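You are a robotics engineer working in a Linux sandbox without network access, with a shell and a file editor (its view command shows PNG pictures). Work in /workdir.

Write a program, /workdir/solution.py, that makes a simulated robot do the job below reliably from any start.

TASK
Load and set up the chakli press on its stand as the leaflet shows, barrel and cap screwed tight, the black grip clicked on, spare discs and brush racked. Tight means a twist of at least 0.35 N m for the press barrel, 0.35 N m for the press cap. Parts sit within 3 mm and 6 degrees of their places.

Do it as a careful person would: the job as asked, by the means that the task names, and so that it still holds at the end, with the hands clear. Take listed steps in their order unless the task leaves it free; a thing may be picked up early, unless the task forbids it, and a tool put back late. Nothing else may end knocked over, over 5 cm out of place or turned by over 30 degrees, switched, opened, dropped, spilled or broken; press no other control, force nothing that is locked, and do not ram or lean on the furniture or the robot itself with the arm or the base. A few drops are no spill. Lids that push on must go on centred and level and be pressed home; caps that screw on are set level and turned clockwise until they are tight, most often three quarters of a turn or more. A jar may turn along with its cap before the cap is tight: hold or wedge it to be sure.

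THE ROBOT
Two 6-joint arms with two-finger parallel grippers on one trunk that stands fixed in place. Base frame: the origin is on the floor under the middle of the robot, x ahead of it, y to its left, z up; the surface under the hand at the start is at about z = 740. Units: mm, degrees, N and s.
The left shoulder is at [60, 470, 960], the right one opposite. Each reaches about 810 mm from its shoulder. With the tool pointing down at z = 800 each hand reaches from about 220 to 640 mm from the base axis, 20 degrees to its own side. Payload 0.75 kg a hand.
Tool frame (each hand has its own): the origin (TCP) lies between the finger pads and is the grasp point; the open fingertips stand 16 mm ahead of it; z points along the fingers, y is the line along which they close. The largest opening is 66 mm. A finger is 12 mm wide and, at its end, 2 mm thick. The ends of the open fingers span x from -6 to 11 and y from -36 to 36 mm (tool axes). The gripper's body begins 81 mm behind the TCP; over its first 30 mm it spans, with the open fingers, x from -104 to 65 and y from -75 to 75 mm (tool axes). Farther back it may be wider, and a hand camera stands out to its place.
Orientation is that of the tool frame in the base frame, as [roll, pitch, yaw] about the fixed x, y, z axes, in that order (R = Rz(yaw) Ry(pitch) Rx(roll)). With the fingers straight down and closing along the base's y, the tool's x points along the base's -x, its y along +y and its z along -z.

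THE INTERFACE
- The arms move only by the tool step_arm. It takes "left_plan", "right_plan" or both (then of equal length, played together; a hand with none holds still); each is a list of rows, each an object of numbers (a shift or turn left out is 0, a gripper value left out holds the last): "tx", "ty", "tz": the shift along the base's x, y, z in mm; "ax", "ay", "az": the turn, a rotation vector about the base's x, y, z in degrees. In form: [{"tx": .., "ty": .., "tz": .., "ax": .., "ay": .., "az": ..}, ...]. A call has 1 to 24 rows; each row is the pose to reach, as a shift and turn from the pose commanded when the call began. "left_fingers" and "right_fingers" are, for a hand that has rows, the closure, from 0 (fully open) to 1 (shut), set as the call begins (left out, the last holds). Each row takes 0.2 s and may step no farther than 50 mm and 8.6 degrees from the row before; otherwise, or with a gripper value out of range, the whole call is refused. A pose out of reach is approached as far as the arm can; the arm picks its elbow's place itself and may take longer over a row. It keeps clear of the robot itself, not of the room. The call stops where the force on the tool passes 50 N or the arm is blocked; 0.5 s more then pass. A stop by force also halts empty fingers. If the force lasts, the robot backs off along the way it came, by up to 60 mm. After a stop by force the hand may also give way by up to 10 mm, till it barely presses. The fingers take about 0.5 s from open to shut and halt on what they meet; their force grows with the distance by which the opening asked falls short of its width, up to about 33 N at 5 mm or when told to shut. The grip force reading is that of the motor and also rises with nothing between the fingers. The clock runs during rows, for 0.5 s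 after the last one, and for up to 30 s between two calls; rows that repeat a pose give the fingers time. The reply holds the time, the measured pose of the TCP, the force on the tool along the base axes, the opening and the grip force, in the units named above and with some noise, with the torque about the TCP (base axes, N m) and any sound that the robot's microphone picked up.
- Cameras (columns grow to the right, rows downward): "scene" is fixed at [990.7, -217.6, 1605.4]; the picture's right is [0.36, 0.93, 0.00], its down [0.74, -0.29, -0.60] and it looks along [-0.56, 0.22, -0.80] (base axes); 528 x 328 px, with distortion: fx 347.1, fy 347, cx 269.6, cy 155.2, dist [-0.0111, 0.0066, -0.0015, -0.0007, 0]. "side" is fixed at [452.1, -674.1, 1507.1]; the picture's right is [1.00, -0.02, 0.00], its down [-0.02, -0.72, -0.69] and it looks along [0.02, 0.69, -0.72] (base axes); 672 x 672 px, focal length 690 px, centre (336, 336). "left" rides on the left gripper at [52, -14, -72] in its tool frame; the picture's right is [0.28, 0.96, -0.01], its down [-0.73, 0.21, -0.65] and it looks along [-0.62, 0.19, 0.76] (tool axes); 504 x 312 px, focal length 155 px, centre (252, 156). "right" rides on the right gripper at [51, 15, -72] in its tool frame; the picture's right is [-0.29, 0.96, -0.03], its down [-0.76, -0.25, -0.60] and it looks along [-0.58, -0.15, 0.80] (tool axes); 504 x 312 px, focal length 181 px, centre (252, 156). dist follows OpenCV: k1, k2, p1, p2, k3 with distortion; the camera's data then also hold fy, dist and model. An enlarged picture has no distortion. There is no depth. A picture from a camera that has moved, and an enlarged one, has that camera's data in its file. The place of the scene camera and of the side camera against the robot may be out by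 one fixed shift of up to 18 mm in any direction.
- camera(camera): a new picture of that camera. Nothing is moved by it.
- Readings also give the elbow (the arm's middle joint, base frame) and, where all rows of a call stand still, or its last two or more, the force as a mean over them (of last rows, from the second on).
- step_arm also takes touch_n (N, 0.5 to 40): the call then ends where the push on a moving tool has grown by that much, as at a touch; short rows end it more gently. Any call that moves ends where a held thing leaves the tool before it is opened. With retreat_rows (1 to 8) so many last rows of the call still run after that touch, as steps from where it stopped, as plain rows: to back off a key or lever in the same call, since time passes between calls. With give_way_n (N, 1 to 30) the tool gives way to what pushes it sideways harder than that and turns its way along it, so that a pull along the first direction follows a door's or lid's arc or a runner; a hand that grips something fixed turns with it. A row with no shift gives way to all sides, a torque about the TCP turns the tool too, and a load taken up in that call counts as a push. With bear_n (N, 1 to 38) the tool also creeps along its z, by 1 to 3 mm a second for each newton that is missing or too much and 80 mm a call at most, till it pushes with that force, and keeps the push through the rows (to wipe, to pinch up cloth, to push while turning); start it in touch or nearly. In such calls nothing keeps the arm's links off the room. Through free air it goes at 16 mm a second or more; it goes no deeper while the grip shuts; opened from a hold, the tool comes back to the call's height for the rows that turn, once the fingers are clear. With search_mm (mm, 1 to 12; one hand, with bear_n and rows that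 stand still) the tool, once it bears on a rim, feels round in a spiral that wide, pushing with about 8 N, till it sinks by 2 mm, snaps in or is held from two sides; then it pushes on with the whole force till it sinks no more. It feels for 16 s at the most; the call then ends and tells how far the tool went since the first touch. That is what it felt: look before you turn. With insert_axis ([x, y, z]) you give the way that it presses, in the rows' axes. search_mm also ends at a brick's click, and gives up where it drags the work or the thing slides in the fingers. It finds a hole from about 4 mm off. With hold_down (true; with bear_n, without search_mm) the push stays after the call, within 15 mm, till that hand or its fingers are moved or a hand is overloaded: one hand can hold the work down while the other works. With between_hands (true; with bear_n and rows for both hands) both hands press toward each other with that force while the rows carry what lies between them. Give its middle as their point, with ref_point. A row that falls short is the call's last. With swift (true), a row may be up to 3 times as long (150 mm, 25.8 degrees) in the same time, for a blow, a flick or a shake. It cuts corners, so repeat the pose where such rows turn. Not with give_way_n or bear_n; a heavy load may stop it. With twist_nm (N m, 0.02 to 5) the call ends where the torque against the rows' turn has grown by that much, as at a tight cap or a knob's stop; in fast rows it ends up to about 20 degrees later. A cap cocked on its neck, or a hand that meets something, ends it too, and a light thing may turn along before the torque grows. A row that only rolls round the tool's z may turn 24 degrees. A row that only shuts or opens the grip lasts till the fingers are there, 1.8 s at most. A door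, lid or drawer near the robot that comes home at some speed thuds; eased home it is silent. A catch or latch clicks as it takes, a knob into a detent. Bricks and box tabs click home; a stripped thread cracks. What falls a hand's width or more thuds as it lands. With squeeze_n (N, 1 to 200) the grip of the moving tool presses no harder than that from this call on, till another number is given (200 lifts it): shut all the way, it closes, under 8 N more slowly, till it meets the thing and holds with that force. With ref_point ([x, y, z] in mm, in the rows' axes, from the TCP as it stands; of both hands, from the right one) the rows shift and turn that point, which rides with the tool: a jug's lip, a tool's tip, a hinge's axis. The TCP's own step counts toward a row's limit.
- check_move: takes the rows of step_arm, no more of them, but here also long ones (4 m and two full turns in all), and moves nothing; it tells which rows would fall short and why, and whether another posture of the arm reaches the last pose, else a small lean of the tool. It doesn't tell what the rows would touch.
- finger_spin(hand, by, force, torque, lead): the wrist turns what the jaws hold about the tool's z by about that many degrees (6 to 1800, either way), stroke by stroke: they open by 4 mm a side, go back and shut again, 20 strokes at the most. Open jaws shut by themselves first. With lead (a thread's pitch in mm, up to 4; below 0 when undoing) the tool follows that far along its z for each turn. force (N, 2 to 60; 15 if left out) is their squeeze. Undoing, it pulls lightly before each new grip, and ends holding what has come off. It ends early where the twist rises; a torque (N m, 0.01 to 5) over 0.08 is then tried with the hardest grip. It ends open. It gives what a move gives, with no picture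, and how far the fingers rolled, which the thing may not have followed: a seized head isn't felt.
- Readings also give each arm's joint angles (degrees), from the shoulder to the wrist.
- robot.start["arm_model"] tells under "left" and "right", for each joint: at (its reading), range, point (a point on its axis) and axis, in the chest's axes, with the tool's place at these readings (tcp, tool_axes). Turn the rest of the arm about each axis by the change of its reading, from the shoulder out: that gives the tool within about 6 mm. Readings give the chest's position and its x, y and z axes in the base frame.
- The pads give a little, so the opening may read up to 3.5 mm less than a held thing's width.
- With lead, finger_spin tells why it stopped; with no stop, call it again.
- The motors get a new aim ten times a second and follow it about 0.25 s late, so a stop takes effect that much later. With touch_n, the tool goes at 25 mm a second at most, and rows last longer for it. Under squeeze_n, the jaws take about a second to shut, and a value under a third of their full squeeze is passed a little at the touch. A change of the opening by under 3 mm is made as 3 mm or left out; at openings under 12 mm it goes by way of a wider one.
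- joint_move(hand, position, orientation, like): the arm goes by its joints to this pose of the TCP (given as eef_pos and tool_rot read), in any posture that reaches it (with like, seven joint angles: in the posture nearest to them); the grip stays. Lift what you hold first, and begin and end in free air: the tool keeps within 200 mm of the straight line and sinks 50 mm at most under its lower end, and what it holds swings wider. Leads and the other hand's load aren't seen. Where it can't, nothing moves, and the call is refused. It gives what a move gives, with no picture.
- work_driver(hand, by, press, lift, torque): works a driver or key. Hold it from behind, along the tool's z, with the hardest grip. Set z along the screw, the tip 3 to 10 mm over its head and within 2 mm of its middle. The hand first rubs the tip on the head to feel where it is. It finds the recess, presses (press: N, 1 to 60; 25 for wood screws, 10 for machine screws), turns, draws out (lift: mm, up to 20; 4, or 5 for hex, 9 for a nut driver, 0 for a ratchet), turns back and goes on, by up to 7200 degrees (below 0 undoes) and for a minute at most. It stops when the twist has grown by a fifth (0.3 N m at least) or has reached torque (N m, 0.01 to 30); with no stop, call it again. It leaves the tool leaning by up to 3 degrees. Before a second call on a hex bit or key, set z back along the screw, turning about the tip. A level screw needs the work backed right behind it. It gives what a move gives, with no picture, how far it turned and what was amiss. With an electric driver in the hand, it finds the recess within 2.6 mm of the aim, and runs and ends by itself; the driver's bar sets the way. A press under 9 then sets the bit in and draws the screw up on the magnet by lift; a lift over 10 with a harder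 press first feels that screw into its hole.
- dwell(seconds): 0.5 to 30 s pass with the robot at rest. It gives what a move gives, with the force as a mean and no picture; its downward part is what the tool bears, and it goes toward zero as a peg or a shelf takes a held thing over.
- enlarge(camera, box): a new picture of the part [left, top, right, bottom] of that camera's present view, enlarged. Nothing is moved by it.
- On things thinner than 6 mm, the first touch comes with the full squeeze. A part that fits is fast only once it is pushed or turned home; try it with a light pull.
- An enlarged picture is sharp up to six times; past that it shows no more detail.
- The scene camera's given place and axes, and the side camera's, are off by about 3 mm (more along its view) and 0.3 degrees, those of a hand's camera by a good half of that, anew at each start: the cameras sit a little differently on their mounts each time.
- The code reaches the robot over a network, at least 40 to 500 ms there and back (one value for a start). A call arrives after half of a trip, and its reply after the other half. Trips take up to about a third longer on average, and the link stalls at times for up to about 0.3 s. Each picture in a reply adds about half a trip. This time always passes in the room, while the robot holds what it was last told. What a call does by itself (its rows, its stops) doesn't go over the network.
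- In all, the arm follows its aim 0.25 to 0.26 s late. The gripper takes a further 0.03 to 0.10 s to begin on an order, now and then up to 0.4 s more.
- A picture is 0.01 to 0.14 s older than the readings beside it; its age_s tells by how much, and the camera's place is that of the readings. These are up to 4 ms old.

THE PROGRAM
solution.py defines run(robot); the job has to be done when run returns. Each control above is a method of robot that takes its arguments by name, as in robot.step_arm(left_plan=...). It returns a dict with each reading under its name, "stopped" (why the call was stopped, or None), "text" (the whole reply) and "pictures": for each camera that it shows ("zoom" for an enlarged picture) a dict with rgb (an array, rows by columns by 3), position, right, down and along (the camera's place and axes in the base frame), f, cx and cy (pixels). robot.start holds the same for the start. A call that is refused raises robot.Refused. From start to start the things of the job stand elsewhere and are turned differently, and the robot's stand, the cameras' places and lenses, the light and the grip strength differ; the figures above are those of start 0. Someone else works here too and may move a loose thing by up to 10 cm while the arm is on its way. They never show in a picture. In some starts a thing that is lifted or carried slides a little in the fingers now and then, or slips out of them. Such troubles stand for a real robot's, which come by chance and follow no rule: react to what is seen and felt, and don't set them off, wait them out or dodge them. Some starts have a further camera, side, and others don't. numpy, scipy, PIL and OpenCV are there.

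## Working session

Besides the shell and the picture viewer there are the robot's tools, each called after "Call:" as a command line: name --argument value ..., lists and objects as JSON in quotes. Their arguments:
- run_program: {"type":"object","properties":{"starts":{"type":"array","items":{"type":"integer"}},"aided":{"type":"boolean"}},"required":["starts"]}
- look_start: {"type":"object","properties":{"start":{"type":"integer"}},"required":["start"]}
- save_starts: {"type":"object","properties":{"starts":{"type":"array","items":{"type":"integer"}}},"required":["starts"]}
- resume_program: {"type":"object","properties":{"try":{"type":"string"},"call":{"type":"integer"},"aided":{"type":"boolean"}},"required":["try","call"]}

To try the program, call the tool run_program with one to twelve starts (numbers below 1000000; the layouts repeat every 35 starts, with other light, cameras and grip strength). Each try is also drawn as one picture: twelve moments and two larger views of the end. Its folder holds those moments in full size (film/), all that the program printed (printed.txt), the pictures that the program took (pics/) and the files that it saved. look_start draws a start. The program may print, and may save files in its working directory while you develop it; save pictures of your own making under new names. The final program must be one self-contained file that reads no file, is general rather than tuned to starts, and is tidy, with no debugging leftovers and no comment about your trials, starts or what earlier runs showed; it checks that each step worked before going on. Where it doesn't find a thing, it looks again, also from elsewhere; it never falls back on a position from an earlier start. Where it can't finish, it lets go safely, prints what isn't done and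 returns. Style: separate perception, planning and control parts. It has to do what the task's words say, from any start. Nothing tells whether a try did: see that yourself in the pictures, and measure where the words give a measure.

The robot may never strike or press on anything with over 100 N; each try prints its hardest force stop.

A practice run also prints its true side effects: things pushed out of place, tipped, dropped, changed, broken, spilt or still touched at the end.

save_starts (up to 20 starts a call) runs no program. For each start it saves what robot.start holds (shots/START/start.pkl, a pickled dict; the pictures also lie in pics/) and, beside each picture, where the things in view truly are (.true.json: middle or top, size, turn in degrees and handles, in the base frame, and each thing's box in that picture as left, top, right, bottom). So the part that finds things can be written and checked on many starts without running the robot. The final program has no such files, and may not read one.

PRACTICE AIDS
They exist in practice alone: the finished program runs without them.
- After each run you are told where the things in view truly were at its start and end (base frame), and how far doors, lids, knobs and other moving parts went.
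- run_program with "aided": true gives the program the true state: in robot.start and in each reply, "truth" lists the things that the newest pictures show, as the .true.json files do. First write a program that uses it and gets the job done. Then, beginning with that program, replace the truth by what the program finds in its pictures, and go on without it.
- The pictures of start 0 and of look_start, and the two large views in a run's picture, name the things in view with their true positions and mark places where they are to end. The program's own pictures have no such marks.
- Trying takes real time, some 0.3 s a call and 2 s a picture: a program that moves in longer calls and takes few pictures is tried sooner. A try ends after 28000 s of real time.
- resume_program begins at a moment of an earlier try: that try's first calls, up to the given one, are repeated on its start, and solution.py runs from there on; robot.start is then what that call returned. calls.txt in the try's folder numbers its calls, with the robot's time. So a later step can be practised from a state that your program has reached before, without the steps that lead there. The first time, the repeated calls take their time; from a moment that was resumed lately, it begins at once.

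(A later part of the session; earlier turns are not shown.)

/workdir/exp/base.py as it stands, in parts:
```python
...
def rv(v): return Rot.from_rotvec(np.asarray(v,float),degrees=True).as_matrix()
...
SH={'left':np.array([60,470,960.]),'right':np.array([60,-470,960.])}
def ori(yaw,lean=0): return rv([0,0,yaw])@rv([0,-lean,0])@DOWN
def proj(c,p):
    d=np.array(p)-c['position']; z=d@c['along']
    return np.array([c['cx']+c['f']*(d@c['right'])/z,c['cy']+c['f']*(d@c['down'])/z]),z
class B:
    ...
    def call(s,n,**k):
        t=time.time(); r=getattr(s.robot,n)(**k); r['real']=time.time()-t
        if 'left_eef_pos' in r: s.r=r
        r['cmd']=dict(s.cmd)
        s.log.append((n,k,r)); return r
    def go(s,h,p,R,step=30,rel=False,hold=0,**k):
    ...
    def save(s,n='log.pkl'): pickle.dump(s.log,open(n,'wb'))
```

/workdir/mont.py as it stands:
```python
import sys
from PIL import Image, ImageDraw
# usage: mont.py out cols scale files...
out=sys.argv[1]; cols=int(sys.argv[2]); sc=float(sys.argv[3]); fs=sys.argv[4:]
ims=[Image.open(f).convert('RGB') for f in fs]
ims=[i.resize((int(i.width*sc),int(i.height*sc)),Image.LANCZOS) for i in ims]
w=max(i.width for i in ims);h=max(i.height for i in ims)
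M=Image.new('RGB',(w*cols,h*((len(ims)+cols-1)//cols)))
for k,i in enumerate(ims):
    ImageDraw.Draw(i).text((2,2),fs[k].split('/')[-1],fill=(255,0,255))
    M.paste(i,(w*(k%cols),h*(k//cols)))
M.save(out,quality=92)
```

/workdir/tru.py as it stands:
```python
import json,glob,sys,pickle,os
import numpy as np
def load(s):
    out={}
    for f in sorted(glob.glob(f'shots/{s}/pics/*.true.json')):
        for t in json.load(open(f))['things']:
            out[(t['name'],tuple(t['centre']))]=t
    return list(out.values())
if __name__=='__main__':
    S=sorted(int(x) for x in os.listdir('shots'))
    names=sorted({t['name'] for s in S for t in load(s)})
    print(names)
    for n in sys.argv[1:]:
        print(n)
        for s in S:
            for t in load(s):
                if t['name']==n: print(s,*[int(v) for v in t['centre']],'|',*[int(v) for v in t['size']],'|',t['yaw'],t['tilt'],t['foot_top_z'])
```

Call:
run_program --starts '[3,12,29]' --aided true

```text
start 3: the program ran to its end; ended at 128 s after 93 calls; force stops 0; side effects: none; picture: runs/005_start3/film.png
truly, at the start (base frame, mm): press stand middle [385.0, -17.0, 760.0], turned 145.0 degrees; steel press disc middle [371.0, -306.0, 771.0], turned 78.0 degrees; steel press disc middle [401.0, -312.0, 771.0], turned 78.0 degrees; steel press disc middle [430.0, -319.0, 771.0], turned 78.0 degrees; steel press disc middle [460.0, -325.0, 771.0], turned 78.0 degrees; steel press disc middle [489.0, -331.0, 771.0], turned 78.0 degrees; steel press disc middle [519.0, -338.0, 771.0], turned 78.0 degrees; six sided press ring middle [554.0, 180.0, 758.0], turned -170.0 degrees; brass star disc middle [351.0, -212.0, 759.0], turned -109.0 degrees; dough roll middle [415.0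, 273.0, 778.0], turned 51.0 degrees; press plunger middle [540.0, 246.0, 793.0], turned 106.0 degrees; steel wing grip middle [346.0, 270.0, 761.0], turned 114.0 degrees; blue disc brush middle [505.0, -258.0, 792.0], turned -127.0 degrees; press barrel middle [548.0, 356.0, 773.0], turned 30.0 degrees; press cap middle [450.0, 199.0, 763.0], turned 68.0 degrees; black palm grip middle [415.0, -241.0, 762.0], turned -173.0 degrees
truly, at the end (base frame, mm): press stand middle [416.0, -38.0, 760.0], turned 135.0 degrees; steel press disc middle [371.0, -306.0, 771.0], turned 78.0 degrees; steel press disc middle [401.0, -312.0, 771.0], turned 78.0 degrees; steel press disc middle [430.0, -319.0, 771.0], turned 78.0 degrees; steel press disc middle [460.0, -325.0, 771.0], turned 78.0 degrees; steel press disc middle [489.0, -332.0, 771.0], turned 78.0 degrees; steel press disc middle [519.0, -338.0, 771.0], turned 78.0 degrees; six sided press ring middle [554.0, 180.0, 758.0], turned -170.0 degrees; brass star disc middle [351.0, -212.0, 759.0], turned -109.0 degrees; dough roll middle [415.0, 273.0, 778.0], turned 51.0 degrees; press plunger middle [540.0, 246.0, 793.0], turned 106.0 degrees; steel wing grip middle [346.0, 270.0, 761.0], turned 114.0 degrees; blue disc brush middle [505.0, -258.0, 792.0], turned -127.0 degrees; press barrel middle [548.0, 356.0, 773.0], turned 30.0 degrees; press cap middle [450.0, 199.0, 763.0], turned 68.0 degrees; black palm grip middle [415.0, -242.0, 762.0], turned -173.0 degrees
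.5] [0.16, 0.03, 0.03] 2.1
left [ -2.5   5.6 -10.9] [0.9 1.8 0.1] [-2.3, 3.4, -1.4] [0.18, 0.08, -0.03] 0.9
left [0.4 1.8 5.9] [-0.9  0.7  0.1] [2.2, -2.1, 2.8] [0.19, 0.05, 0.01] 0.9
left [0.3 1.9 2.2] [-0.2 -0.1 -0. ] [-2.7, 2.7, 0.5] [-0.08, 0.0, -0.02] 1.5
left [-0.5  3.7  1.7] [ 1.3 -0.4 -0.1] [-8.1, 13.0, 0.5] [-0.19, -0.05, -0.02] 1.5
left [-3.   2.2 -0.8] [0.2 1.1 0.1] [-0.6, 0.6, 0.4] [0.17, 0.05, 0.02] 2.4
left [-2.   2.   1.7] [1.  1.9 0.3] [-8.2, 13.2, -0.1] [-0.1, -0.14, 0.01] 1.6
left [-1.2  2.4  0.4] [2.2 1.7 0.7] [-7.5, 11.3, -0.5] [-0.17, -0.06, 0.03] 1.6
left [ -2.7   4.5 -12.6] [ 1.   1.9 -0.1] [5.9, -7.7, -2.5] [0.08, 0.0, 0.0] 2.5
left [ -1.7   5.  -11.1] [ 0.9  1.9 -0.3] [6.0, -9.0, -2.8] [0.13, 0.15, 0.03] 1.1
left [ 5.2 -2.  -6.9] [ 2.2  3.1 -0.1] [2.7, -6.3, -4.9] [0.14, -0.05, 0.12] 1.0
left [4.1 0.3 2.1] [ 0.3  2.3 -0.4] [-3.3, 8.1, 1.3] [-0.16, -0.07, -0.1] 1.4
left [ 1.9 -1.2  1.5] [ 2.6  1.7 -0.4] [-5.5, 6.5, 1.5] [-0.05, -0.17, 0.04] 1.8
left [ 3.6 -1.7  2.7] [1.5 2.3 0. ] [-5.2, 8.0, -0.1] [-0.17, -0.04, 0.01] 1.3
left [ 3.6 -1.9  1.3] [ 1.6  2.3 -0.2] [-5.0, 11.0, -0.6] [-0.14, -0.13, 0.0] 1.0
left [ 3.6 -1.  -8.5] [2.2 3.4 0.3] [8.7, -9.6, -1.9] [0.09, 0.15, 0.0] 1.2
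1.00 times; it has an f, cx and cy of its own 0.7038071155548096 (312, 504, 3)
STOP stopped in row 1 (right hand): the force on the tool changed by as much as was asked; the commanded pose now lies on the row's line, as far along as the tool got
clock: 119.9
left_eef_pos: [204.2, 642.1, 1104.4]
left_tool_rot: [-178.6, -2.4, -140.3]
left_ft_force: [1.0, 1.1, 1.5]
left_ft_torque: [-0.15, 0.11, -0.03]
left_finger_gap: 65.9
left_grasp_force: 0.1
left_joint angles: [-50.9, -23.1, 0.0, 104.5, 0.9, 101.2, -11.1]
left_elbow: [20.1, 420.9, 1259.0]
right_eef_pos: [412.7, 17.9, 777.1]
right_tool_rot: [-163.2, 18.0, -160.4]
right_ft_force: [5.1, 9.1, -2.5]
right_ft_torque: [0.14, -0.14, 0.06]
right_finger_gap: 20.0
right_grasp_force: 0.0
right_joint angles: [62.0, 66.6, 0.0, 36.0, -25.0, 77.2, 50.6]
right_elbow: [200.0, -205.9, 1024.0]
right joints allow a turn about the tool's z of: [120.0, -220.0]
chest position: [0.1, -0.0, 959.8]
chest axes: [[1.0, 0.0, 0.0], [0.0, 1.0, 0.0], [0.0, 0.0, 1.0]]
stopped in row 1 (right hand): the force on the tool changed by as much as was asked; the commanded pose now lies on the row's line, as far along as the tool got
[423.2, -4.3, 773.5] [5.7, 14.3, -2.0]
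[444.8, -25.8, 773.7] [5.4, 14.3, -3.8]
[486.6, -66.8, 780.3] [7.7, 9.4, -3.4]

start 12: the program ran to its end; ended at 167 s after 92 calls; force stops 0; side effects: none; picture: runs/005_start12/film.png
truly, at the start (base frame, mm): press stand middle [391.0, -2.0, 764.0], turned -15.0 degrees; steel press disc middle [375.0, -305.0, 775.0], turned 98.0 degrees; steel press disc middle [404.0, -301.0, 775.0], turned 98.0 degrees; steel press disc middle [432.0, -298.0, 775.0], turned 98.0 degrees; steel press disc middle [461.0, -294.0, 775.0], turned 98.0 degrees; steel press disc middle [490.0, -290.0, 775.0], turned 98.0 degrees; steel press disc middle [518.0, -286.0, 775.0], turned 98.0 degrees; six sided press ring middle [515.0, 289.0, 763.0], turned -69.0 degrees; brass star disc middle [331.0, -221.0, 764.0], turned -70.0 degrees; dough roll middle [576.0, 410.0, 770.0], turned -17.0 degrees; press plunger middle [393.0, 421.0, 797.0], turned 74.0 degrees; steel wing grip middle [327.0, 306.0, 765.0], turned 85.0 degrees; blue disc brush middle [473.0, -211.0, 795.0], turned 55.0 degrees; press barrel middle [482.0, 381.0, 780.0], turned -129.0 degrees; press cap middle [454.0, 230.0, 768.0], turned -150.0 degrees; black palm grip middle [408.0, -184.0, 767.0], turned 133.0 degrees
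truly, at the end (base frame, mm): press stand middle [406.0, -15.0, 764.0], turned -12.0 degrees; steel press disc middle [375.0, -305.0, 775.0], turned 98.0 degrees; steel press disc middle [404.0, -301.0, 775.0], turned 98.0 degrees; steel press disc middle [432.0, -298.0, 775.0], turned 98.0 degrees; steel press disc middle [461.0, -294.0, 775.0], turned 98.0 degrees; steel press disc middle [490.0, -290.0, 775.0], turned 98.0 degrees; steel press disc middle [518.0, -286.0, 775.0], turned 98.0 degrees; six sided press ring middle [515.0, 289.0, 763.0], turned -69.0 degrees; brass star disc middle [331.0, -221.0, 764.0], turned -70.0 degrees; dough roll middle [576.0, 410.0, 770.0], turned -17.0 degrees; press plunger middle [393.0, 421.0, 797.0], turned 74.0 degrees; steel wing grip middle [327.0, 306.0, 765.0], turned 85.0 degrees; blue disc brush middle [473.0, -211.0, 795.0], turned 55.0 degrees; press barrel middle [482.0, 381.0, 780.0], turned -129.0 degrees; press cap middle [454.0, 230.0, 768.0], turned -150.0 degrees; black palm grip middle [408.0, -184.0, 767.0], turned 133.0 degrees
.11, -0.17, 0.04] 2.3
left [ 0.3  0.7 -0.8] [-0.2  1.2  0.2] [4.1, -6.1, 0.5] [0.19, 0.06, 0.0] 1.3
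left [0.5 0.6 6.5] [-0.6  0.8  0.2] [0.8, -0.5, 2.1] [0.15, 0.05, -0.03] 1.1
left [-0.7  3.8 -6.4] [ 0.3  0.2 -0.1] [0.9, -2.5, -1.6] [-0.13, -0.06, -0.02] 1.9
left [-0.6  2.2  1.3] [ 1.2 -0.5 -0.1] [-2.6, 3.5, 1.2] [0.14, -0.02, 0.01] 1.8
left [-3.2  2.9 -3.9] [0.2 1.3 0.3] [-4.7, 7.7, -0.1] [-0.13, -0.1, 0.0] 2.6
left [-2.1  1.9  0.7] [0.6 1.9 0.1] [-8.2, 10.4, 0.7] [-0.11, -0.06, 0.01] 2.0
left [0.1 2.9 1.4] [1.9 1.6 0.4] [-6.8, 8.5, -0.4] [-0.2, -0.03, -0.03] 1.9
left [ -3.6   4.4 -14.2] [1.1 2.  0. ] [1.6, -2.7, -3.0] [-0.06, 0.0, -0.01] 2.7
left [ -1.7   5.7 -13.2] [ 0.9  1.7 -0.3] [6.0, -7.9, -3.6] [0.12, 0.15, 0.05] 1.4
left [  9.1  -5.5 -10.1] [ 4.5  4.3 -0.3] [2.9, -6.1, -4.0] [0.13, 0.03, 0.07] 1.1
left [ 8.5 -5.5  0.4] [ 0.7  4.3 -0.7] [-3.4, 7.7, 1.8] [-0.13, -0.1, -0.09] 1.8
left [ 6.9 -5.8  0. ] [ 4.7  1.7 -0.3] [-6.0, 5.7, 0.9] [-0.05, -0.18, 0.05] 2.3
left [ 8.7 -5.6  1.3] [ 3.1  3.8 -0.2] [-4.5, 7.1, -0.1] [-0.15, -0.06, 0.01] 1.6
left [ 7.6 -6.6 -0.4] [ 3.2  3.5 -0.4] [-4.2, 8.6, -0.2] [-0.1, -0.07, 0.01] 1.3
left [  7.9  -5.4 -12.7] [4.1 4.8 0.3] [8.1, -8.3, -1.6] [0.12, 0.13, 0.02] 1.5
1.00 times; it has an f, cx and cy of its own 0.8362476825714111 (312, 504, 3)
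STOP stopped in row 1 (right hand): the force on the tool changed by as much as was asked; the commanded pose now lies on the row's line, as far along as the tool got
clock: 156.8
left_eef_pos: [209.3, 638.1, 1102.8]
left_tool_rot: [-178.8, -4.7, -140.0]
left_ft_force: [2.5, 2.0, 2.5]
left_ft_torque: [-0.11, 0.05, -0.03]
left_finger_gap: 65.9
left_grasp_force: 0.0
left_joint angles: [-48.8, -21.7, 0.0, 103.8, 0.5, 102.8, -8.7]
left_elbow: [23.0, 428.0, 1260.8]
right_eef_pos: [392.7, -22.7, 788.3]
right_tool_rot: [179.4, -5.2, -130.3]
right_ft_force: [4.1, 5.5, -1.4]
right_ft_torque: [0.12, -0.16, 0.01]
right_finger_gap: 19.7
right_grasp_force: 0.0
right_joint angles: [53.1, 58.2, 0.0, 47.4, 0.9, 79.6, 3.2]
right_elbow: [232.0, -241.1, 1067.1]
right joints allow a turn about the tool's z of: [170.0, -170.0]
chest position: [0.1, -0.1, 960.2]
chest axes: [[1.0, 0.0, 0.0], [0.0, 1.0, 0.0], [0.0, 0.0, 1.0]]
stopped in row 1 (right hand): the force on the tool changed by as much as was asked; the commanded pose now lies on the row's line, as far along as the tool got
[397.8, -40.5, 782.5] [7.5, 13.8, -3.1]
[441.1, -80.7, 786.9] [3.8, 3.4, -3.4]
[454.2, -97.7, 788.9] [9.0, 8.4, -2.1]

start 29: the program ran to its end; ended at 160 s after 93 calls; force stops 0; side effects: none; picture: runs/005_start29/film.png
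truly, at the start (base frame, mm): press stand middle [404.0, 16.0, 766.0], turned 32.0 degrees; steel press disc middle [368.0, -339.0, 777.0], turned 79.0 degrees; steel press disc middle [395.0, -345.0, 777.0], turned 78.0 degrees; steel press disc middle [423.0, -351.0, 777.0], turned 78.0 degrees; steel press disc middle [451.0, -357.0, 777.0], turned 78.0 degrees; steel press disc middle [479.0, -363.0, 777.0], turned 78.0 degrees; steel press disc middle [507.0, -368.0, 777.0], turned 78.0 degrees; six sided press ring middle [546.0, 175.0, 764.0], turned -47.0 degrees; brass star disc middle [352.0, -247.0, 765.0], turned -95.0 degrees; dough roll middle [511.0, 360.0, 783.0], turned 85.0 degrees; press plunger middle [564.0, 256.0, 797.0], turned 77.0 degrees; steel wing grip middle [392.0, 273.0, 766.0], turned -122.0 degrees; blue disc brush middle [516.0, -256.0, 796.0], turned 31.0 degrees; press barrel middle [445.0, 382.0, 778.0], turned 80.0 degrees; press cap middle [458.0, 188.0, 769.0], turned 2.0 degrees; black palm grip middle [407.0, -259.0, 768.0], turned 47.0 degrees
truly, at the end (base frame, mm): press stand middle [469.0, -62.0, 766.0], turned 36.0 degrees; steel press disc middle [368.0, -339.0, 777.0], turned 79.0 degrees; steel press disc middle [395.0, -345.0, 777.0], turned 78.0 degrees; steel press disc middle [423.0, -351.0, 777.0], turned 78.0 degrees; steel press disc middle [451.0, -357.0, 777.0], turned 78.0 degrees; steel press disc middle [479.0, -363.0, 777.0], turned 78.0 degrees; steel press disc middle [507.0, -368.0, 777.0], turned 78.0 degrees; six sided press ring middle [546.0, 175.0, 764.0], turned -47.0 degrees; brass star disc middle [352.0, -247.0, 765.0], turned -95.0 degrees; dough roll middle [511.0, 360.0, 783.0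], turned 85.0 degrees; press plunger middle [564.0, 256.0, 797.0], turned 77.0 degrees; steel wing grip middle [392.0, 273.0, 766.0], turned -122.0 degrees; blue disc brush middle [516.0, -256.0, 796.0], turned 31.0 degrees; press barrel middle [445.0, 382.0, 778.0], turned 80.0 degrees; press cap middle [458.0, 188.0, 769.0], turned 2.0 degrees; black palm grip middle [407.0, -259.0, 768.0], turned 47.0 degrees
2.5
left [-0.2 -1.3  6.5] [-0.6  0.8  0.2] [1.1, -1.8, 2.2] [0.1, 0.15, 0.0] 1.1
left [-0.3 -1.   6.1] [-0.6  0.8  0.1] [0.9, -1.0, 2.6] [0.08, 0.14, 0.01] 1.0
left [-1.9  4.1 -7.3] [ 0.7  0.2 -0.3] [1.3, -1.5, -1.4] [-0.1, -0.14, -0.05] 1.8
left [-1.   4.2  0.5] [ 1.5 -0.2 -0.1] [-6.5, 9.1, -0.8] [-0.17, -0.04, 0.03] 1.7
left [-4.   3.5 -5.5] [0.3 1.4 0. ] [-4.1, 6.0, -1.1] [-0.14, -0.06, 0.01] 2.7
left [-3.2  2.1  2.1] [ 0.5  2.  -0. ] [-8.2, 9.9, -0.2] [-0.12, -0.08, -0.01] 1.9
left [-1.1  3.1  1. ] [1.6 1.6 0.4] [0.3, 0.2, 1.0] [0.07, 0.11, 0.06] 1.8
left [ -3.9   4.7 -12.5] [ 0.7  1.8 -0.2] [3.6, -5.2, -2.8] [-0.07, -0.08, 0.03] 2.7
left [ -2.    5.4 -10.9] [ 0.5  1.5 -0.4] [6.4, -8.2, -3.8] [0.14, 0.02, -0.01] 1.4
left [ 7.8 -3.8 -9.3] [ 3.7  4.3 -0.1] [5.1, -5.6, -4.0] [0.1, 0.11, 0.04] 1.1
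left [ 5.5 -2.4  0.8] [ 0.4  3.9 -0.4] [-3.4, 5.2, 0.2] [-0.09, -0.07, -0.08] 1.6
left [ 3.8 -5.1  1. ] [ 4.2  1.7 -0.4] [-5.6, 6.3, 0.9] [-0.05, -0.16, 0.02] 2.1
left [ 5.3 -5.1  2.2] [ 2.5  3.6 -0.2] [-4.3, 6.6, -0.2] [-0.15, -0.06, -0.01] 2.1
left [ 7.1 -4.2  1.3] [ 2.7  3.3 -0.3] [-5.4, 9.9, -0.1] [-0.08, -0.13, -0.02] 1.2
left [  5.7  -4.8 -10.7] [3.6 4.6 0.4] [8.2, -7.0, -1.2] [0.05, 0.07, 0.02] 1.4
1.00 times; it has an f, cx and cy of its own 1.00950026512146 (312, 504, 3)
STOP stopped in row 2 (right hand): the force on the tool changed by as much as was asked; the commanded pose now lies on the row's line, as far along as the tool got
clock: 148.3
left_eef_pos: [206.9, 639.3, 1104.9]
left_tool_rot: [-178.9, -4.0, -140.1]
left_ft_force: [0.4, 0.0, 0.5]
left_ft_torque: [-0.07, -0.01, -0.03]
left_finger_gap: 65.9
left_grasp_force: 0.0
left_joint angles: [-49.4, -22.2, 0.0, 103.9, 0.4, 102.5, -9.4]
left_elbow: [22.0, 426.0, 1259.9]
right_eef_pos: [420.3, -19.1, 783.5]
right_tool_rot: [-162.9, 21.7, -160.2]
right_ft_force: [-1.0, -3.4, 0.5]
right_ft_torque: [0.08, -0.09, 0.1]
right_finger_gap: 20.2
right_grasp_force: 0.0
right_joint angles: [60.4, 55.2, 0.0, 58.6, -30.1, 64.6, 56.7]
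right_elbow: [198.1, -225.9, 1081.9]
right joints allow a turn about the tool's z of: [110.0, -230.0]
chest position: [0.1, -0.0, 959.9]
chest axes: [[1.0, 0.0, 0.0], [0.0, 1.0, 0.0], [0.0, 0.0, 1.0]]
stopped in row 2 (right hand): the force on the tool changed by as much as was asked; the commanded pose now lies on the row's line, as far along as the tool got
[422.2, -27.1, 783.5] [1.7, 11.7, 0.8]
[449.1, -54.0, 782.9] [-1.6, 11.2, -1.5]
[485.2, -95.3, 783.6] [-1.3, 10.0, -0.7]
```

```bash
cd /workdir; ls runs/* | head -60; df -h . | tail -1; du -sh runs
```

```text
runs/003_start0:
calls.txt
film
film.png
pics
printed.txt
solution.py

runs/004_start17:
calls.txt
film
film.png
pics
printed.txt
solution.py

runs/005_start12:
calls.txt
film
film.png
log.pkl
pics
printed.txt
solution.py

runs/005_start29:
calls.txt
film
film.png
log.pkl
pics
printed.txt
solution.py

runs/005_start3:
calls.txt
film
film.png
log.pkl
pics
printed.txt
solution.py
/dev/vda        252G  1.7G   80G   3% /
146M	runs
```

```bash
cd /workdir
head -c 3500 runs/005_start3/printed.txt; python3 -c "
import pickle
L=pickle.load(open('runs/005_start3/log.pkl','rb'))
for n,k,r in L:
    if n=='step_arm':
        x=r['text'].split('chest axes')[1].split('\n')[1:]
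        if x: print(x)
print(L[3][2]['text'],L[4][2]['text'],L[4][2]['pictures']['zoom']['rgb'].shape)
print([ (n,list(r['pictures']),round(r.get('real',0),1)) for n,k,r in L[:14]])
print(L[9][2].keys(),L[10][2].keys())
"; python3 mont.py v/a.jpg 4 1 $(ls runs/005_start12/pics/*zoom.png | sed -n '3,10p;20,27p')
```

```text
/workdir/runs/005_start3 ['.link', 'solution.py', 'printed.txt', 'pics'] 2
right [-0.1 -2.2 -4.2] [ 0.1  0.2 -0. ] [0.3, 1.4, 1.3] [-0.2, 0.07, -0.01] 2.1
right [ 0.5 -1.   1. ] [ 0.5 -0.   0. ] [0.8, 0.4, 3.0] [-0.18, 0.04, 0.0] 0.8
right [ 0.2 -1.3  0.9] [ 0.4  0.  -0.1] [1.2, 1.1, 3.4] [-0.17, -0.01, 0.02] 0.9
right [-2.4 -1.7 -2.6] [-0.2  1.3 -0.3] [-7.1, -9.6, 0.6] [0.11, -0.12, -0.01] 1.6
right [-0.6 -3.5 -3. ] [-1.1  1.5 -0.6] [-6.4, -8.8, 0.6] [0.17, -0.04, 0.01] 1.6
right [ -1.1  -5.  -14. ] [-0.9  1.1  0.2] [5.0, 6.5, -1.9] [-0.08, -0.02, 0.03] 2.5
right [ -2.6  -5.6 -15.4] [-1.6  0.6  0.5] [3.6, 5.4, -2.4] [-0.09, 0.02, 0.0] 1.6
right [-1.5 -4.4 -8.6] [-2.   0.3  0.2] [-4.1, -6.8, -1.4] [0.09, -0.12, -0.01] 1.6
right [ -4.5  -4.7 -15.8] [-1.4  1.   0.1] [-2.3, -0.9, -2.3] [0.14, -0.1, 0.02] 2.4
right [ -1.5  -5.4 -16.4] [-1.2  1.2 -0.1] [6.3, 7.7, -3.2] [-0.12, 0.14, -0.02] 1.1
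right [ 11.3   7.7 -14.3] [-5.7  4.6 -0.1] [3.9, 7.0, -4.5] [-0.13, 0.03, -0.12] 0.8
right [  9.2   9.4 -14.2] [ 12.2  -4.7 -38.2] [4.1, 6.7, -4.9] [-0.13, -0.06, -0.02] 0.5
right [11.2  8.5 -4.6] [ -3.4 -14.6 -37.8] [-2.3, -8.6, 0.8] [0.1, -0.08, 0.12] 2.0
right [ 10.2   8.8 -13.7] [ -4.4 -24.6 -32.3] [3.9, 8.7, -2.7] [-0.17, -0.06, -0.04] 1.4
right [10.7  8.5 -4.7] [ -3.3 -24.8 -32.1] [-2.4, -8.4, 0.3] [0.12, -0.07, 0.09] 1.0
right [  9.7   9.  -15.2] [ -4.5 -24.1 -32.7] [5.0, 8.8, -2.8] [-0.08, 0.09, -0.11] 1.3
left [1.9 0.6 2.9] [-0.9  0.7  0.3] [1.9, -2.8, 1.5] [0.16, 0.03, 0.03] 2.1
left [ -2.5   5.6 -10.9] [0.9 1.8 0.1] [-2.3, 3.4, -1.4] [0.18, 0.08, -0.03] 0.9
left [0.4 1.8 5.9] [-0.9  0.7  0.1] [2.2, -2.1, 2.8] [0.19, 0.05, 0.01] 0.9
left [0.3 1.9 2.2] [-0.2 -0.1 -0. ] [-2.7, 2.7, 0.5] [-0.08, 0.0, -0.02] 1.5
left [-0.5  3.7  1.7] [ 1.3 -0.4 -0.1] [-8.1, 13.0, 0.5] [-0.19, -0.05, -0.02] 1.5
left [-3.   2.2 -0.8] [0.2 1.1 0.1] [-0.6, 0.6, 0.4] [0.17, 0.05, 0.02] 2.4
left [-2.   2.   1.7] [1.  1.9 0.3] [-8.2, 13.2, -0.1] [-0.1, -0.14, 0.01] 1.6
left [-1.2  2.4  0.4] [2.2 1.7 0.7] [-7.5, 11.3, -0.5] [-0.17, -0.06, 0.03] 1.6
left [ -2.7   4.5 -12.6] [ 1.   1.9 -0.1] [5.9, -7.7, -2.5] [0.08, 0.0, 0.0] 2.5
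left [ -1.7   5.  -11.1] [ 0.9  1.9 -0.3] [6.0, -9.0, -2.8] [0.13, 0.15, 0.03] 1.1
left [ 5.2 -2.  -6.9] [ 2.2  3.1 -0.1] [2.7, -6.3, -4.9] [0.14, -0.05, 0.12] 1.0
left [4.1 0.3 2.1] [ 0.3  2.3 -0.4] [-3.3, 8.1, 1.3] [-0.16, -0.07, -0.1] 1.4
left [ 1.9 -1.2  1.5] [ 2.6  1.7 -0.4] [-5.5, 6.5, 1.5] [-0.05, -0.17, 0.04] 1.8
left [ 3.6 -1.7  2.7] [1.5 2.3 0. ] [-5.2, 8.0, -0.1] [-0.17, -0.04, 0.01] 1.3
left [ 3.6 -1.9  1.3] [ 1.6  2.3 -0.2] [-5.0, 11.0, -0.6] [-0.14, -0.13, 0.0] 1.0
left [ 3.6 -1.  -8.5] [2.2 3.4 0.3] [8.7, -9.6, -1.9] [0.09, 0.15, 0.0] 1.2
1.00 times; it has an f, cx and cy of its own 0.7038071155548096 (312, 504, 3)
STOP stopped in row 1 (right hand): the force on the tool changed by as much as was asked; the commanded pose now lies on the row's line, as far along as the tool got
clock: 119.9
left_eef_pos: [204.2, 642.1, 1104.4]
left_tool_rot: [-178.6, -2.4, -140.3]
left_ft_force: [1.0, 1.1, 1.5]
left_ft_torque: [-0.15, 0.11, -0.03]
left_finger_gap: 65.9
left_grasp_force: 0.1
left_joint angles: [-50.9, -23.1, 0.0, 104.5, 0.9, 101.2, -11.1]
left_elbow: [20.1, 420.9, 1259.0]
right_eef_pos: [412.7, 17.9, 777.1]
right_tool_rot: [-163.2, 18.0, -160.4]
right_ft_force: [5.1, 9.1, -2.5]
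right_ft_torque: [0.14, -0.14, 0.06]
right_finger_gap: 20.0
right_grasp_force: 0.0
right_joint angles: [62.0, 66.6, 0.0, 36.0, -25.0, 77.2, 50.6]
right_elbo["stopped in row 1 (right hand): the force on the tool changed by as much as was asked; the commanded pose now lies on the row's line, as far along as the tool got"]Traceback (most recent call last):
  File "<string>", line 8, in <module>
    print(L[3][2]['text'],L[4][2]['text'],L[4][2]['pictures']['zoom']['rgb'].shape)
                                          ~~~~~~~~~~~~~~~~~~~^^^^^^^^
KeyError: 'zoom'
```

View /workdir/v/a.jpg

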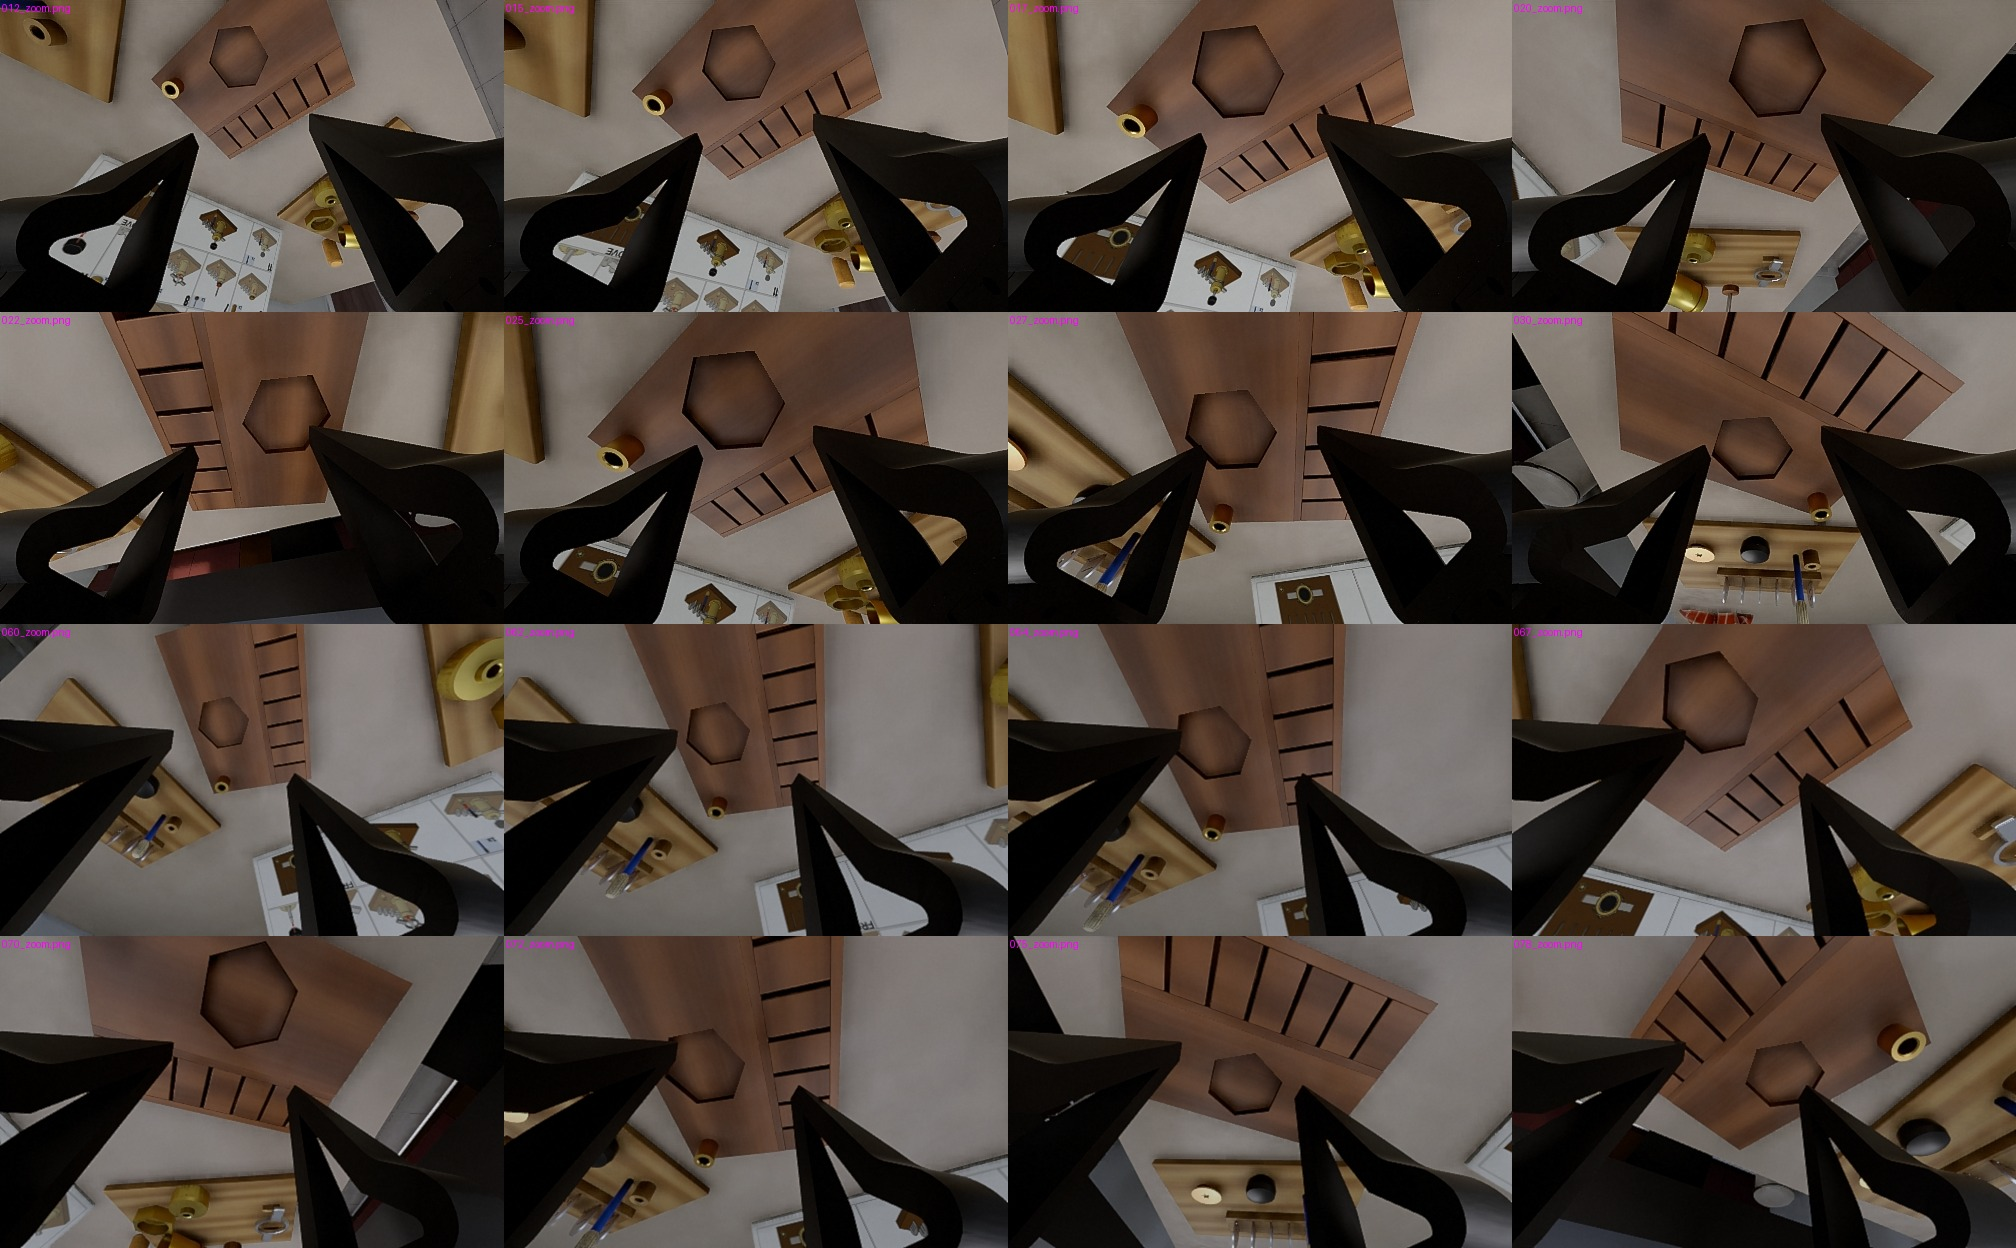

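```bash
cd /workdir; python3 -c "
import pickle
import numpy as np
for s in (3,12):
  L=pickle.load(open(f'runs/005_start{s}/log.pkl','rb'))
  t=0
  for i,(n,k,r) in enumerate(L):
    if n=='step_arm' and 'right_plan' in k:
        print(i,len(k['right_plan']),np.round(list(k['right_plan'][-1].values())),r['clock'],r['right_joint angles'],r['stopped'])
print(repr(L[6][2]['text']),L[6][2].keys(),repr(L[5][2]['text']))
print([ (n,list(r['pictures']),round(r.get('real',0),1)) for n,k,r in L[:14]])
print(L[9][2].keys())
L=pickle.load(open(f'runs/005_start3/log.pkl','rb'))
print(L[36][2]['text'])
"
```

```text
3 12 [-153. -304.   79.   -0.   -1.  -40.] 9.0 [-52.0, -24.6, 0.0, 106.5, 0.3, 98.2, -12.1] None
8 14 [ 92. 316. -95.   0.  -0.  45.] 12.8 [30.4, -16.2, 0.0, 117.7, 0.0, 78.8, 25.5] None
9 14 [ 92. 316. -95.   0.  -0.  45.] 16.3 [54.1, 45.9, 0.0, 48.0, 0.2, 86.3, 4.1] None
11 4 [  0.   0. -50.  -0.   0.  -0.] 17.8 [54.2, 47.5, 0.0, 53.7, 0.2, 78.5, 4.1] None
13 4 [  0.   0. -40.   0.  -0.   0.] 19.3 [54.2, 50.0, 0.0, 56.7, 0.3, 72.9, 4.1] None
15 10 [ 0.  0.  0. -0.  0. 60.] 22.1 [54.1, 50.9, 0.0, 55.7, 0.9, 74.3, -55.9] None
17 10 [ 0.  0.  0. -0. -0. 60.] 24.8 [54.0, 51.6, 0.0, 54.5, 0.5, 75.7, -115.7] None
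19 18 [   0.    0.    0.    0.   -0. -120.] 29.1 [54.0, 51.8, 0.0, 56.3, 0.4, 73.3, 3.7] None
21 10 [  0.   0.   0.   0.  -0. -60.] 31.8 [54.4, 51.8, 0.0, 56.6, -0.5, 73.3, 64.0] None
23 10 [  0.   0.   0.   0.   0. -60.] 34.5 [54.5, 51.8, 0.0, 55.3, -0.9, 74.8, 124.5] None
25 18 [  0.   0.   0.  -0.   0. 120.] 38.8 [54.4, 51.8, 0.0, 56.7, 0.0, 73.3, 4.3] None
27 6 [  0.   0.   0.  19. -16.  -0.] 40.7 [54.8, 37.4, 0.0, 88.2, -3.6, 31.2, 7.6] None
29 5 [-40. -40.  10.  15. -13.   0.] 42.1 [56.4, 27.9, 0.0, 110.2, -43.2, 6.1, 48.1] None
31 8 [  0.   0.   0. -19.   7.  40.] 43.0 [56.4, 27.9, 0.0, 110.3, -38.2, 5.3, 41.5] None
33 13 [  0.   0.   0.   0.   0. -80.] 46.3 [69.1, 45.9, 0.0, 73.5, -41.3, 72.8, 113.9] None
35 8 [-30. -30.  30. -13.  22.  39.] 48.6 [66.1, 32.5, 0.0, 88.2, -27.8, 63.4, 62.4] None
37 5 [-30.  70.   0.   0.  -0.  -0.] 50.4 [72.1, 41.0, 0.0, 70.7, -25.8, 72.9, 63.4] None
39 7 [ 100. -100.    0.   -0.    0.   -0.] 52.5 [56.7, 34.0, 0.0, 85.7, -27.7, 60.8, 53.8] None
43 6 [  0.   0. 150.  -0.   0.  -0.] 54.6 [56.7, 25.7, 0.0, 70.1, -24.3, 82.5, 42.3] None
44 20 [-185. -533.   90.   -0.   -0.  -90.] 59.2 [-26.1, -29.1, 0.0, 113.6, -24.3, 94.1, 44.9] None
83 13 [ 101.  329. -120.    0.    0.   45.] 114.1 [46.7, -3.2, 0.0, 113.4, -21.9, 82.4, 80.3] None
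84 13 [ 101.  329. -120.    0.    0.   45.] 117.3 [62.0, 61.3, 0.0, 31.9, -24.5, 85.9, 46.7] None
85 3 [  0.  -0. -70.  -0.   0.  -0.] 118.5 [62.0, 65.9, 0.0, 35.3, -24.9, 78.3, 50.1] None
87 2 [  0.   0. -30.   0.  -0.   0.] 119.9 [62.0, 66.6, 0.0, 36.0, -25.0, 77.2, 50.6] stopped in row 1 (right hand): the force on the tool changed by as much as was asked; the commanded pose now lies on the row's line, as far along as the tool got
89 7 [ 20. -25.   0.   0.   0.   0.] 122.0 [59.9, 62.5, 0.0, 44.9, -25.0, 72.7, 49.7] None
90 9 [ 30. -28.   4.   1.  -1.  -1.] 124.4 [57.0, 59.7, 0.0, 50.5, -25.8, 68.3, 48.2] None
91 9 [ 28. -31.   3.   0.  -0.  -1.] 126.7 [51.3, 56.8, 0.0, 55.2, -26.5, 64.4, 46.7] None
93 4 [-14.  10.  97.  -0.   0.   1.] 128.2 [52.7, 49.9, 0.0, 50.7, -24.9, 75.8, 41.3] None
3 16 [-182. -422.   92.    0.   -1.  -40.] 10.3 [-52.3, -24.7, 0.0, 106.5, 0.5, 98.3, -12.4] None
8 14 [ 96. 324. -93.  -0.  -0.  45.] 16.5 [30.9, -15.3, 0.0, 115.9, 0.4, 79.4, 25.9] None
9 14 [ 96. 324. -93.  -0.  -0.  45.] 20.2 [54.5, 52.2, 0.0, 34.9, 0.4, 93.0, 4.7] None
11 4 [  0.   0. -50.  -0.  -0.  -0.] 22.5 [54.5, 52.1, 0.0, 44.0, 0.4, 83.7, 4.6] None
13 4 [  0.   0. -40.  -0.   0.  -0.] 24.9 [54.6, 54.0, 0.0, 47.8, 0.4, 77.9, 4.5] None
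15 10 [ 0.  0.  0. -0. -0. 60.] 28.4 [54.6, 55.5, 0.0, 45.8, 1.0, 79.9, -55.4] None
17 10 [ 0.  0.  0.  0. -0. 60.] 32.0 [54.6, 56.5, 0.0, 43.8, 0.4, 81.8, -115.4] None
19 18 [   0.    0.    0.   -0.    0. -120.] 37.1 [54.5, 56.1, 0.0, 47.9, 0.6, 77.7, 4.2] None
21 10 [  0.   0.   0.   0.   0. -60.] 40.7 [54.6, 56.0, 0.0, 48.0, -0.2, 77.8, 64.7] None
23 10 [  0.   0.   0.  -0.   0. -60.] 44.3 [54.9, 56.0, 0.0, 46.4, -1.0, 79.2, 124.9] None
25 18 [  0.   0.   0.   0.   0. 120.] 49.5 [54.6, 56.0, 0.0, 47.9, 0.6, 77.7, 4.5] None
27 6 [  0.   0.   0.  19. -16.  -0.] 52.3 [55.1, 39.6, 0.0, 82.9, -2.7, 34.4, 7.1] None
29 5 [-40. -40.  10.  15. -13.  -0.] 54.5 [56.8, 28.8, 0.0, 107.7, -36.5, 6.3, 41.6] None
31 8 [  0.   0.   0. -19.   7.  40.] 57.8 [50.6, 34.4, 0.0, 86.7, 19.2, 45.6, -51.3] None
33 13 [  0.   0.   0.   0.   0. -80.] 62.0 [61.1, 35.5, 0.0, 84.8, -20.8, 48.7, 63.2] None
35 8 [-30. -30.  30. -13.  22.  39.] 65.2 [56.1, 36.0, 0.0, 74.8, 1.1, 74.2, 5.9] None
37 5 [-30.  70.   0.   0.  -0.  -0.] 67.7 [62.6, 46.0, 0.0, 56.5, 1.5, 82.5, 12.2] None
39 7 [ 100. -100.    0.    0.   -0.    0.] 70.7 [47.6, 42.0, 0.0, 66.6, 0.7, 78.0, -2.2] None
43 6 [  0.   0. 150.   0.   0.   0.] 74.7 [47.5, 38.3, 0.0, 42.7, 0.7, 104.7, -2.1] None
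44 20 [-191. -548.   86.    0.   -0.  -90.] 79.9 [-48.2, -21.6, 0.0, 104.2, 0.1, 102.6, -8.4] None
82 12 [  92.  310. -118.    0.    0.   45.] 149.7 [28.4, -10.8, 0.0, 117.1, 2.3, 78.2, 22.8] None
83 12 [  92.  310. -118.    0.    0.   45.] 153.2 [53.0, 53.6, 0.0, 42.3, 1.0, 89.3, 3.2] None
84 3 [ -0.  -0. -70.  -0.   0.  -0.] 154.8 [53.1, 57.6, 0.0, 47.4, 0.9, 80.0, 3.2] None
86 2 [  0.   0. -30.   0.   0.   0.] 156.8 [53.1, 58.2, 0.0, 47.4, 0.9, 79.6, 3.2] stopped in row 1 (right hand): the force on the tool changed by as much as was asked; the commanded pose now lies on the row's line, as far along as the tool got
88 7 [ 20. -25.   0.   0.   0.   0.] 159.8 [51.5, 56.8, 0.0, 51.3, 1.0, 78.3, -0.3] None
89 10 [ 35. -32.   6.   1.  -1.  -2.] 162.7 [45.5, 55.4, 0.0, 53.3, 0.4, 77.1, -3.0] None
90 5 [ 12. -17.   1.   0.  -0.   1.] 164.6 [43.3, 54.1, 0.0, 55.4, 0.3, 75.9, -6.1] None
92 4 [-2.  0. 99. -0. -0.  0.] 167.0 [43.2, 48.1, 0.0, 47.9, -0.1, 89.3, -6.5] None
'taken' dict_keys(['stopped', 'text', 'taken', 'truth', 'pictures', 'real', 'cmd']) '4.10 times; it has an f, cx and cy of its own'
[('start', ['scene', 'right', 'left', 'side'], 0), ('step_arm', [], 1.9), ('step_arm', [], 1.9), ('step_arm', [], 2.9), ('camera', ['scene'], 0.8), ('enlarge', ['zoom'], 0.9), ('camera', ['side'], 1.2), ('enlarge', ['zoom'], 1.0), ('step_arm', [], 2.3), ('step_arm', [], 2.5), ('enlarge', ['zoom'], 0.7), ('step_arm', [], 1.1), ('enlarge', ['zoom'], 0.8), ('step_arm', [], 1.1)]
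dict_keys(['stopped', 'text', 'clock', 'left_eef_pos', 'left_tool_rot', 'left_ft_force', 'left_mean force', 'left_ft_torque', 'left_finger_gap', 'left_grasp_force', 'left_joint angles', 'left_elbow', 'right_eef_pos', 'right_tool_rot', 'right_ft_force', 'right_mean force', 'right_ft_torque', 'right_finger_gap', 'right_grasp_force', 'right_joint angles', 'right_elbow', "right joints allow a turn about the tool's z of", 'chest position', 'chest axes', 'truth', 'pictures', 'real', 'cmd'])
1.00 times; it has an f, cx and cy of its own
```

```bash
cd /workdir
cat > exp/e2.py <<'E'
def look(b,cam,p,half,c=None):
    if c is None: c=b.call('camera',camera=cam)['pictures'][cam]
    u,z=proj(c,p); H,W=c['rgb'].shape[:2]; h=min(max(half*c['f']/z,H/12),H/2); w=h*W/H
    u=np.clip(u,[w,h],[W-w,H-h])
    return b.call('enlarge',camera=cam,box=[int(u[0]-w),int(u[1]-h),int(u[0]+w),int(u[1]+h)])
def run(robot):
    b=B(robot)
    b.go('left',[200,650,1100],ori(40))
    b.go('right',[200,-650,1100],ori(-40))
    T={}
    for cam in ('scene','side'):
        r=b.call('camera',camera=cam)
        for t in r['truth']: T.setdefault(t['name'],t)
        for t in T.values():
            look(b,cam,t['centre'],max(t['size'])*.65+15,r['pictures'][cam])['tag']=t['name']
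    for n,t in T.items():
        c=np.array(t['centre']); c[2]=t['foot_top_z'][1]
        h='left' if c[1]>0 else 'right'
        d=c-SH[h]; a=np.degrees(np.arctan2(d[1],d[0])); rr=np.hypot(*d[:2]); e=np.r_[d[:2]/rr,0]
        p0,R0=b.cmd[h]
        if p0[2]<900: b.go(h,[p0[0],p0[1],900],R0)
        for dz,yaw,lean in ((110,0,0),(50,0,0),(50,90,0)):
            p=c-e*max(0,rr-570)+[0,0,dz]; p[2]=max(p[2],880+dz-50)
            b.go(h,p,ori(a+yaw,lean),hold=2)
            look(b,h,t['centre'],max(t['size'])*.65+15)['tag']=n
        if n=='press stand':
            b.go(h,p+[0,0,40],ori(a))
            b.go(h,[350,np.sign(c[1])*350,950],ori(0))
    for h in SH:
        b.go(h,[350,SH[h][1]*1.3,950],ori(0))
        for f in (0,0.5,1):
            b.go(h,*b.cmd[h],hold=3,**{h+'_fingers':f})
            b.call('camera',camera=h)['tag']='fingers'
            b.call('enlarge',camera=h,box=[126,78,378,234])['tag']='fingers'
    print(b.call('check_move',right_plan=[{'tx':900}])['text'][:600])
    print(b.call('check_move',right_plan=[{'tx':1}])['text'][:600])
    b.save()
E
cat exp/base.py exp/e2.py > solution.py
python3 -c "
import pickle,cv2,numpy as np
from tru import *
L=pickle.load(open('runs/005_start29/log.pkl','rb'))
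t=[t for t in load(29) if t['name']=='press stand'][0]; print(t)
import sys; sys.path.insert(0,'exp')
from base import *
c=L[7][2]['pictures']['zoom'] if 'zoom' in L[7][2]['pictures'] else L[6][2]['pictures']['zoom']
s=t['size'][0]/200
X,Y=np.meshgrid(np.arange(-120,120,.2),np.arange(95,-95,-.2))
P=np.stack([X*s,Y*s,X*0+26*s],-1)@rv([0,0,t['yaw']]).T+[*t['centre'][:2],t['foot_top_z'][0]]
u,z=proj(c,P)
im=cv2.remap(c['rgb'],u[0].astype('f4'),u[1].astype('f4'),cv2.INTER_CUBIC)
cv2.imwrite('v/a.jpg',im[...,::-1])
"
```

```text
{'name': 'press stand', 'centre': [404.0, 16.0, 766.0], 'size': [189.0, 142.0, 44.0], 'yaw': 32.0, 'tilt': 0, 'foot_top_z': [744.0, 788.0], 'box': [273, 303, 400, 424]}
```

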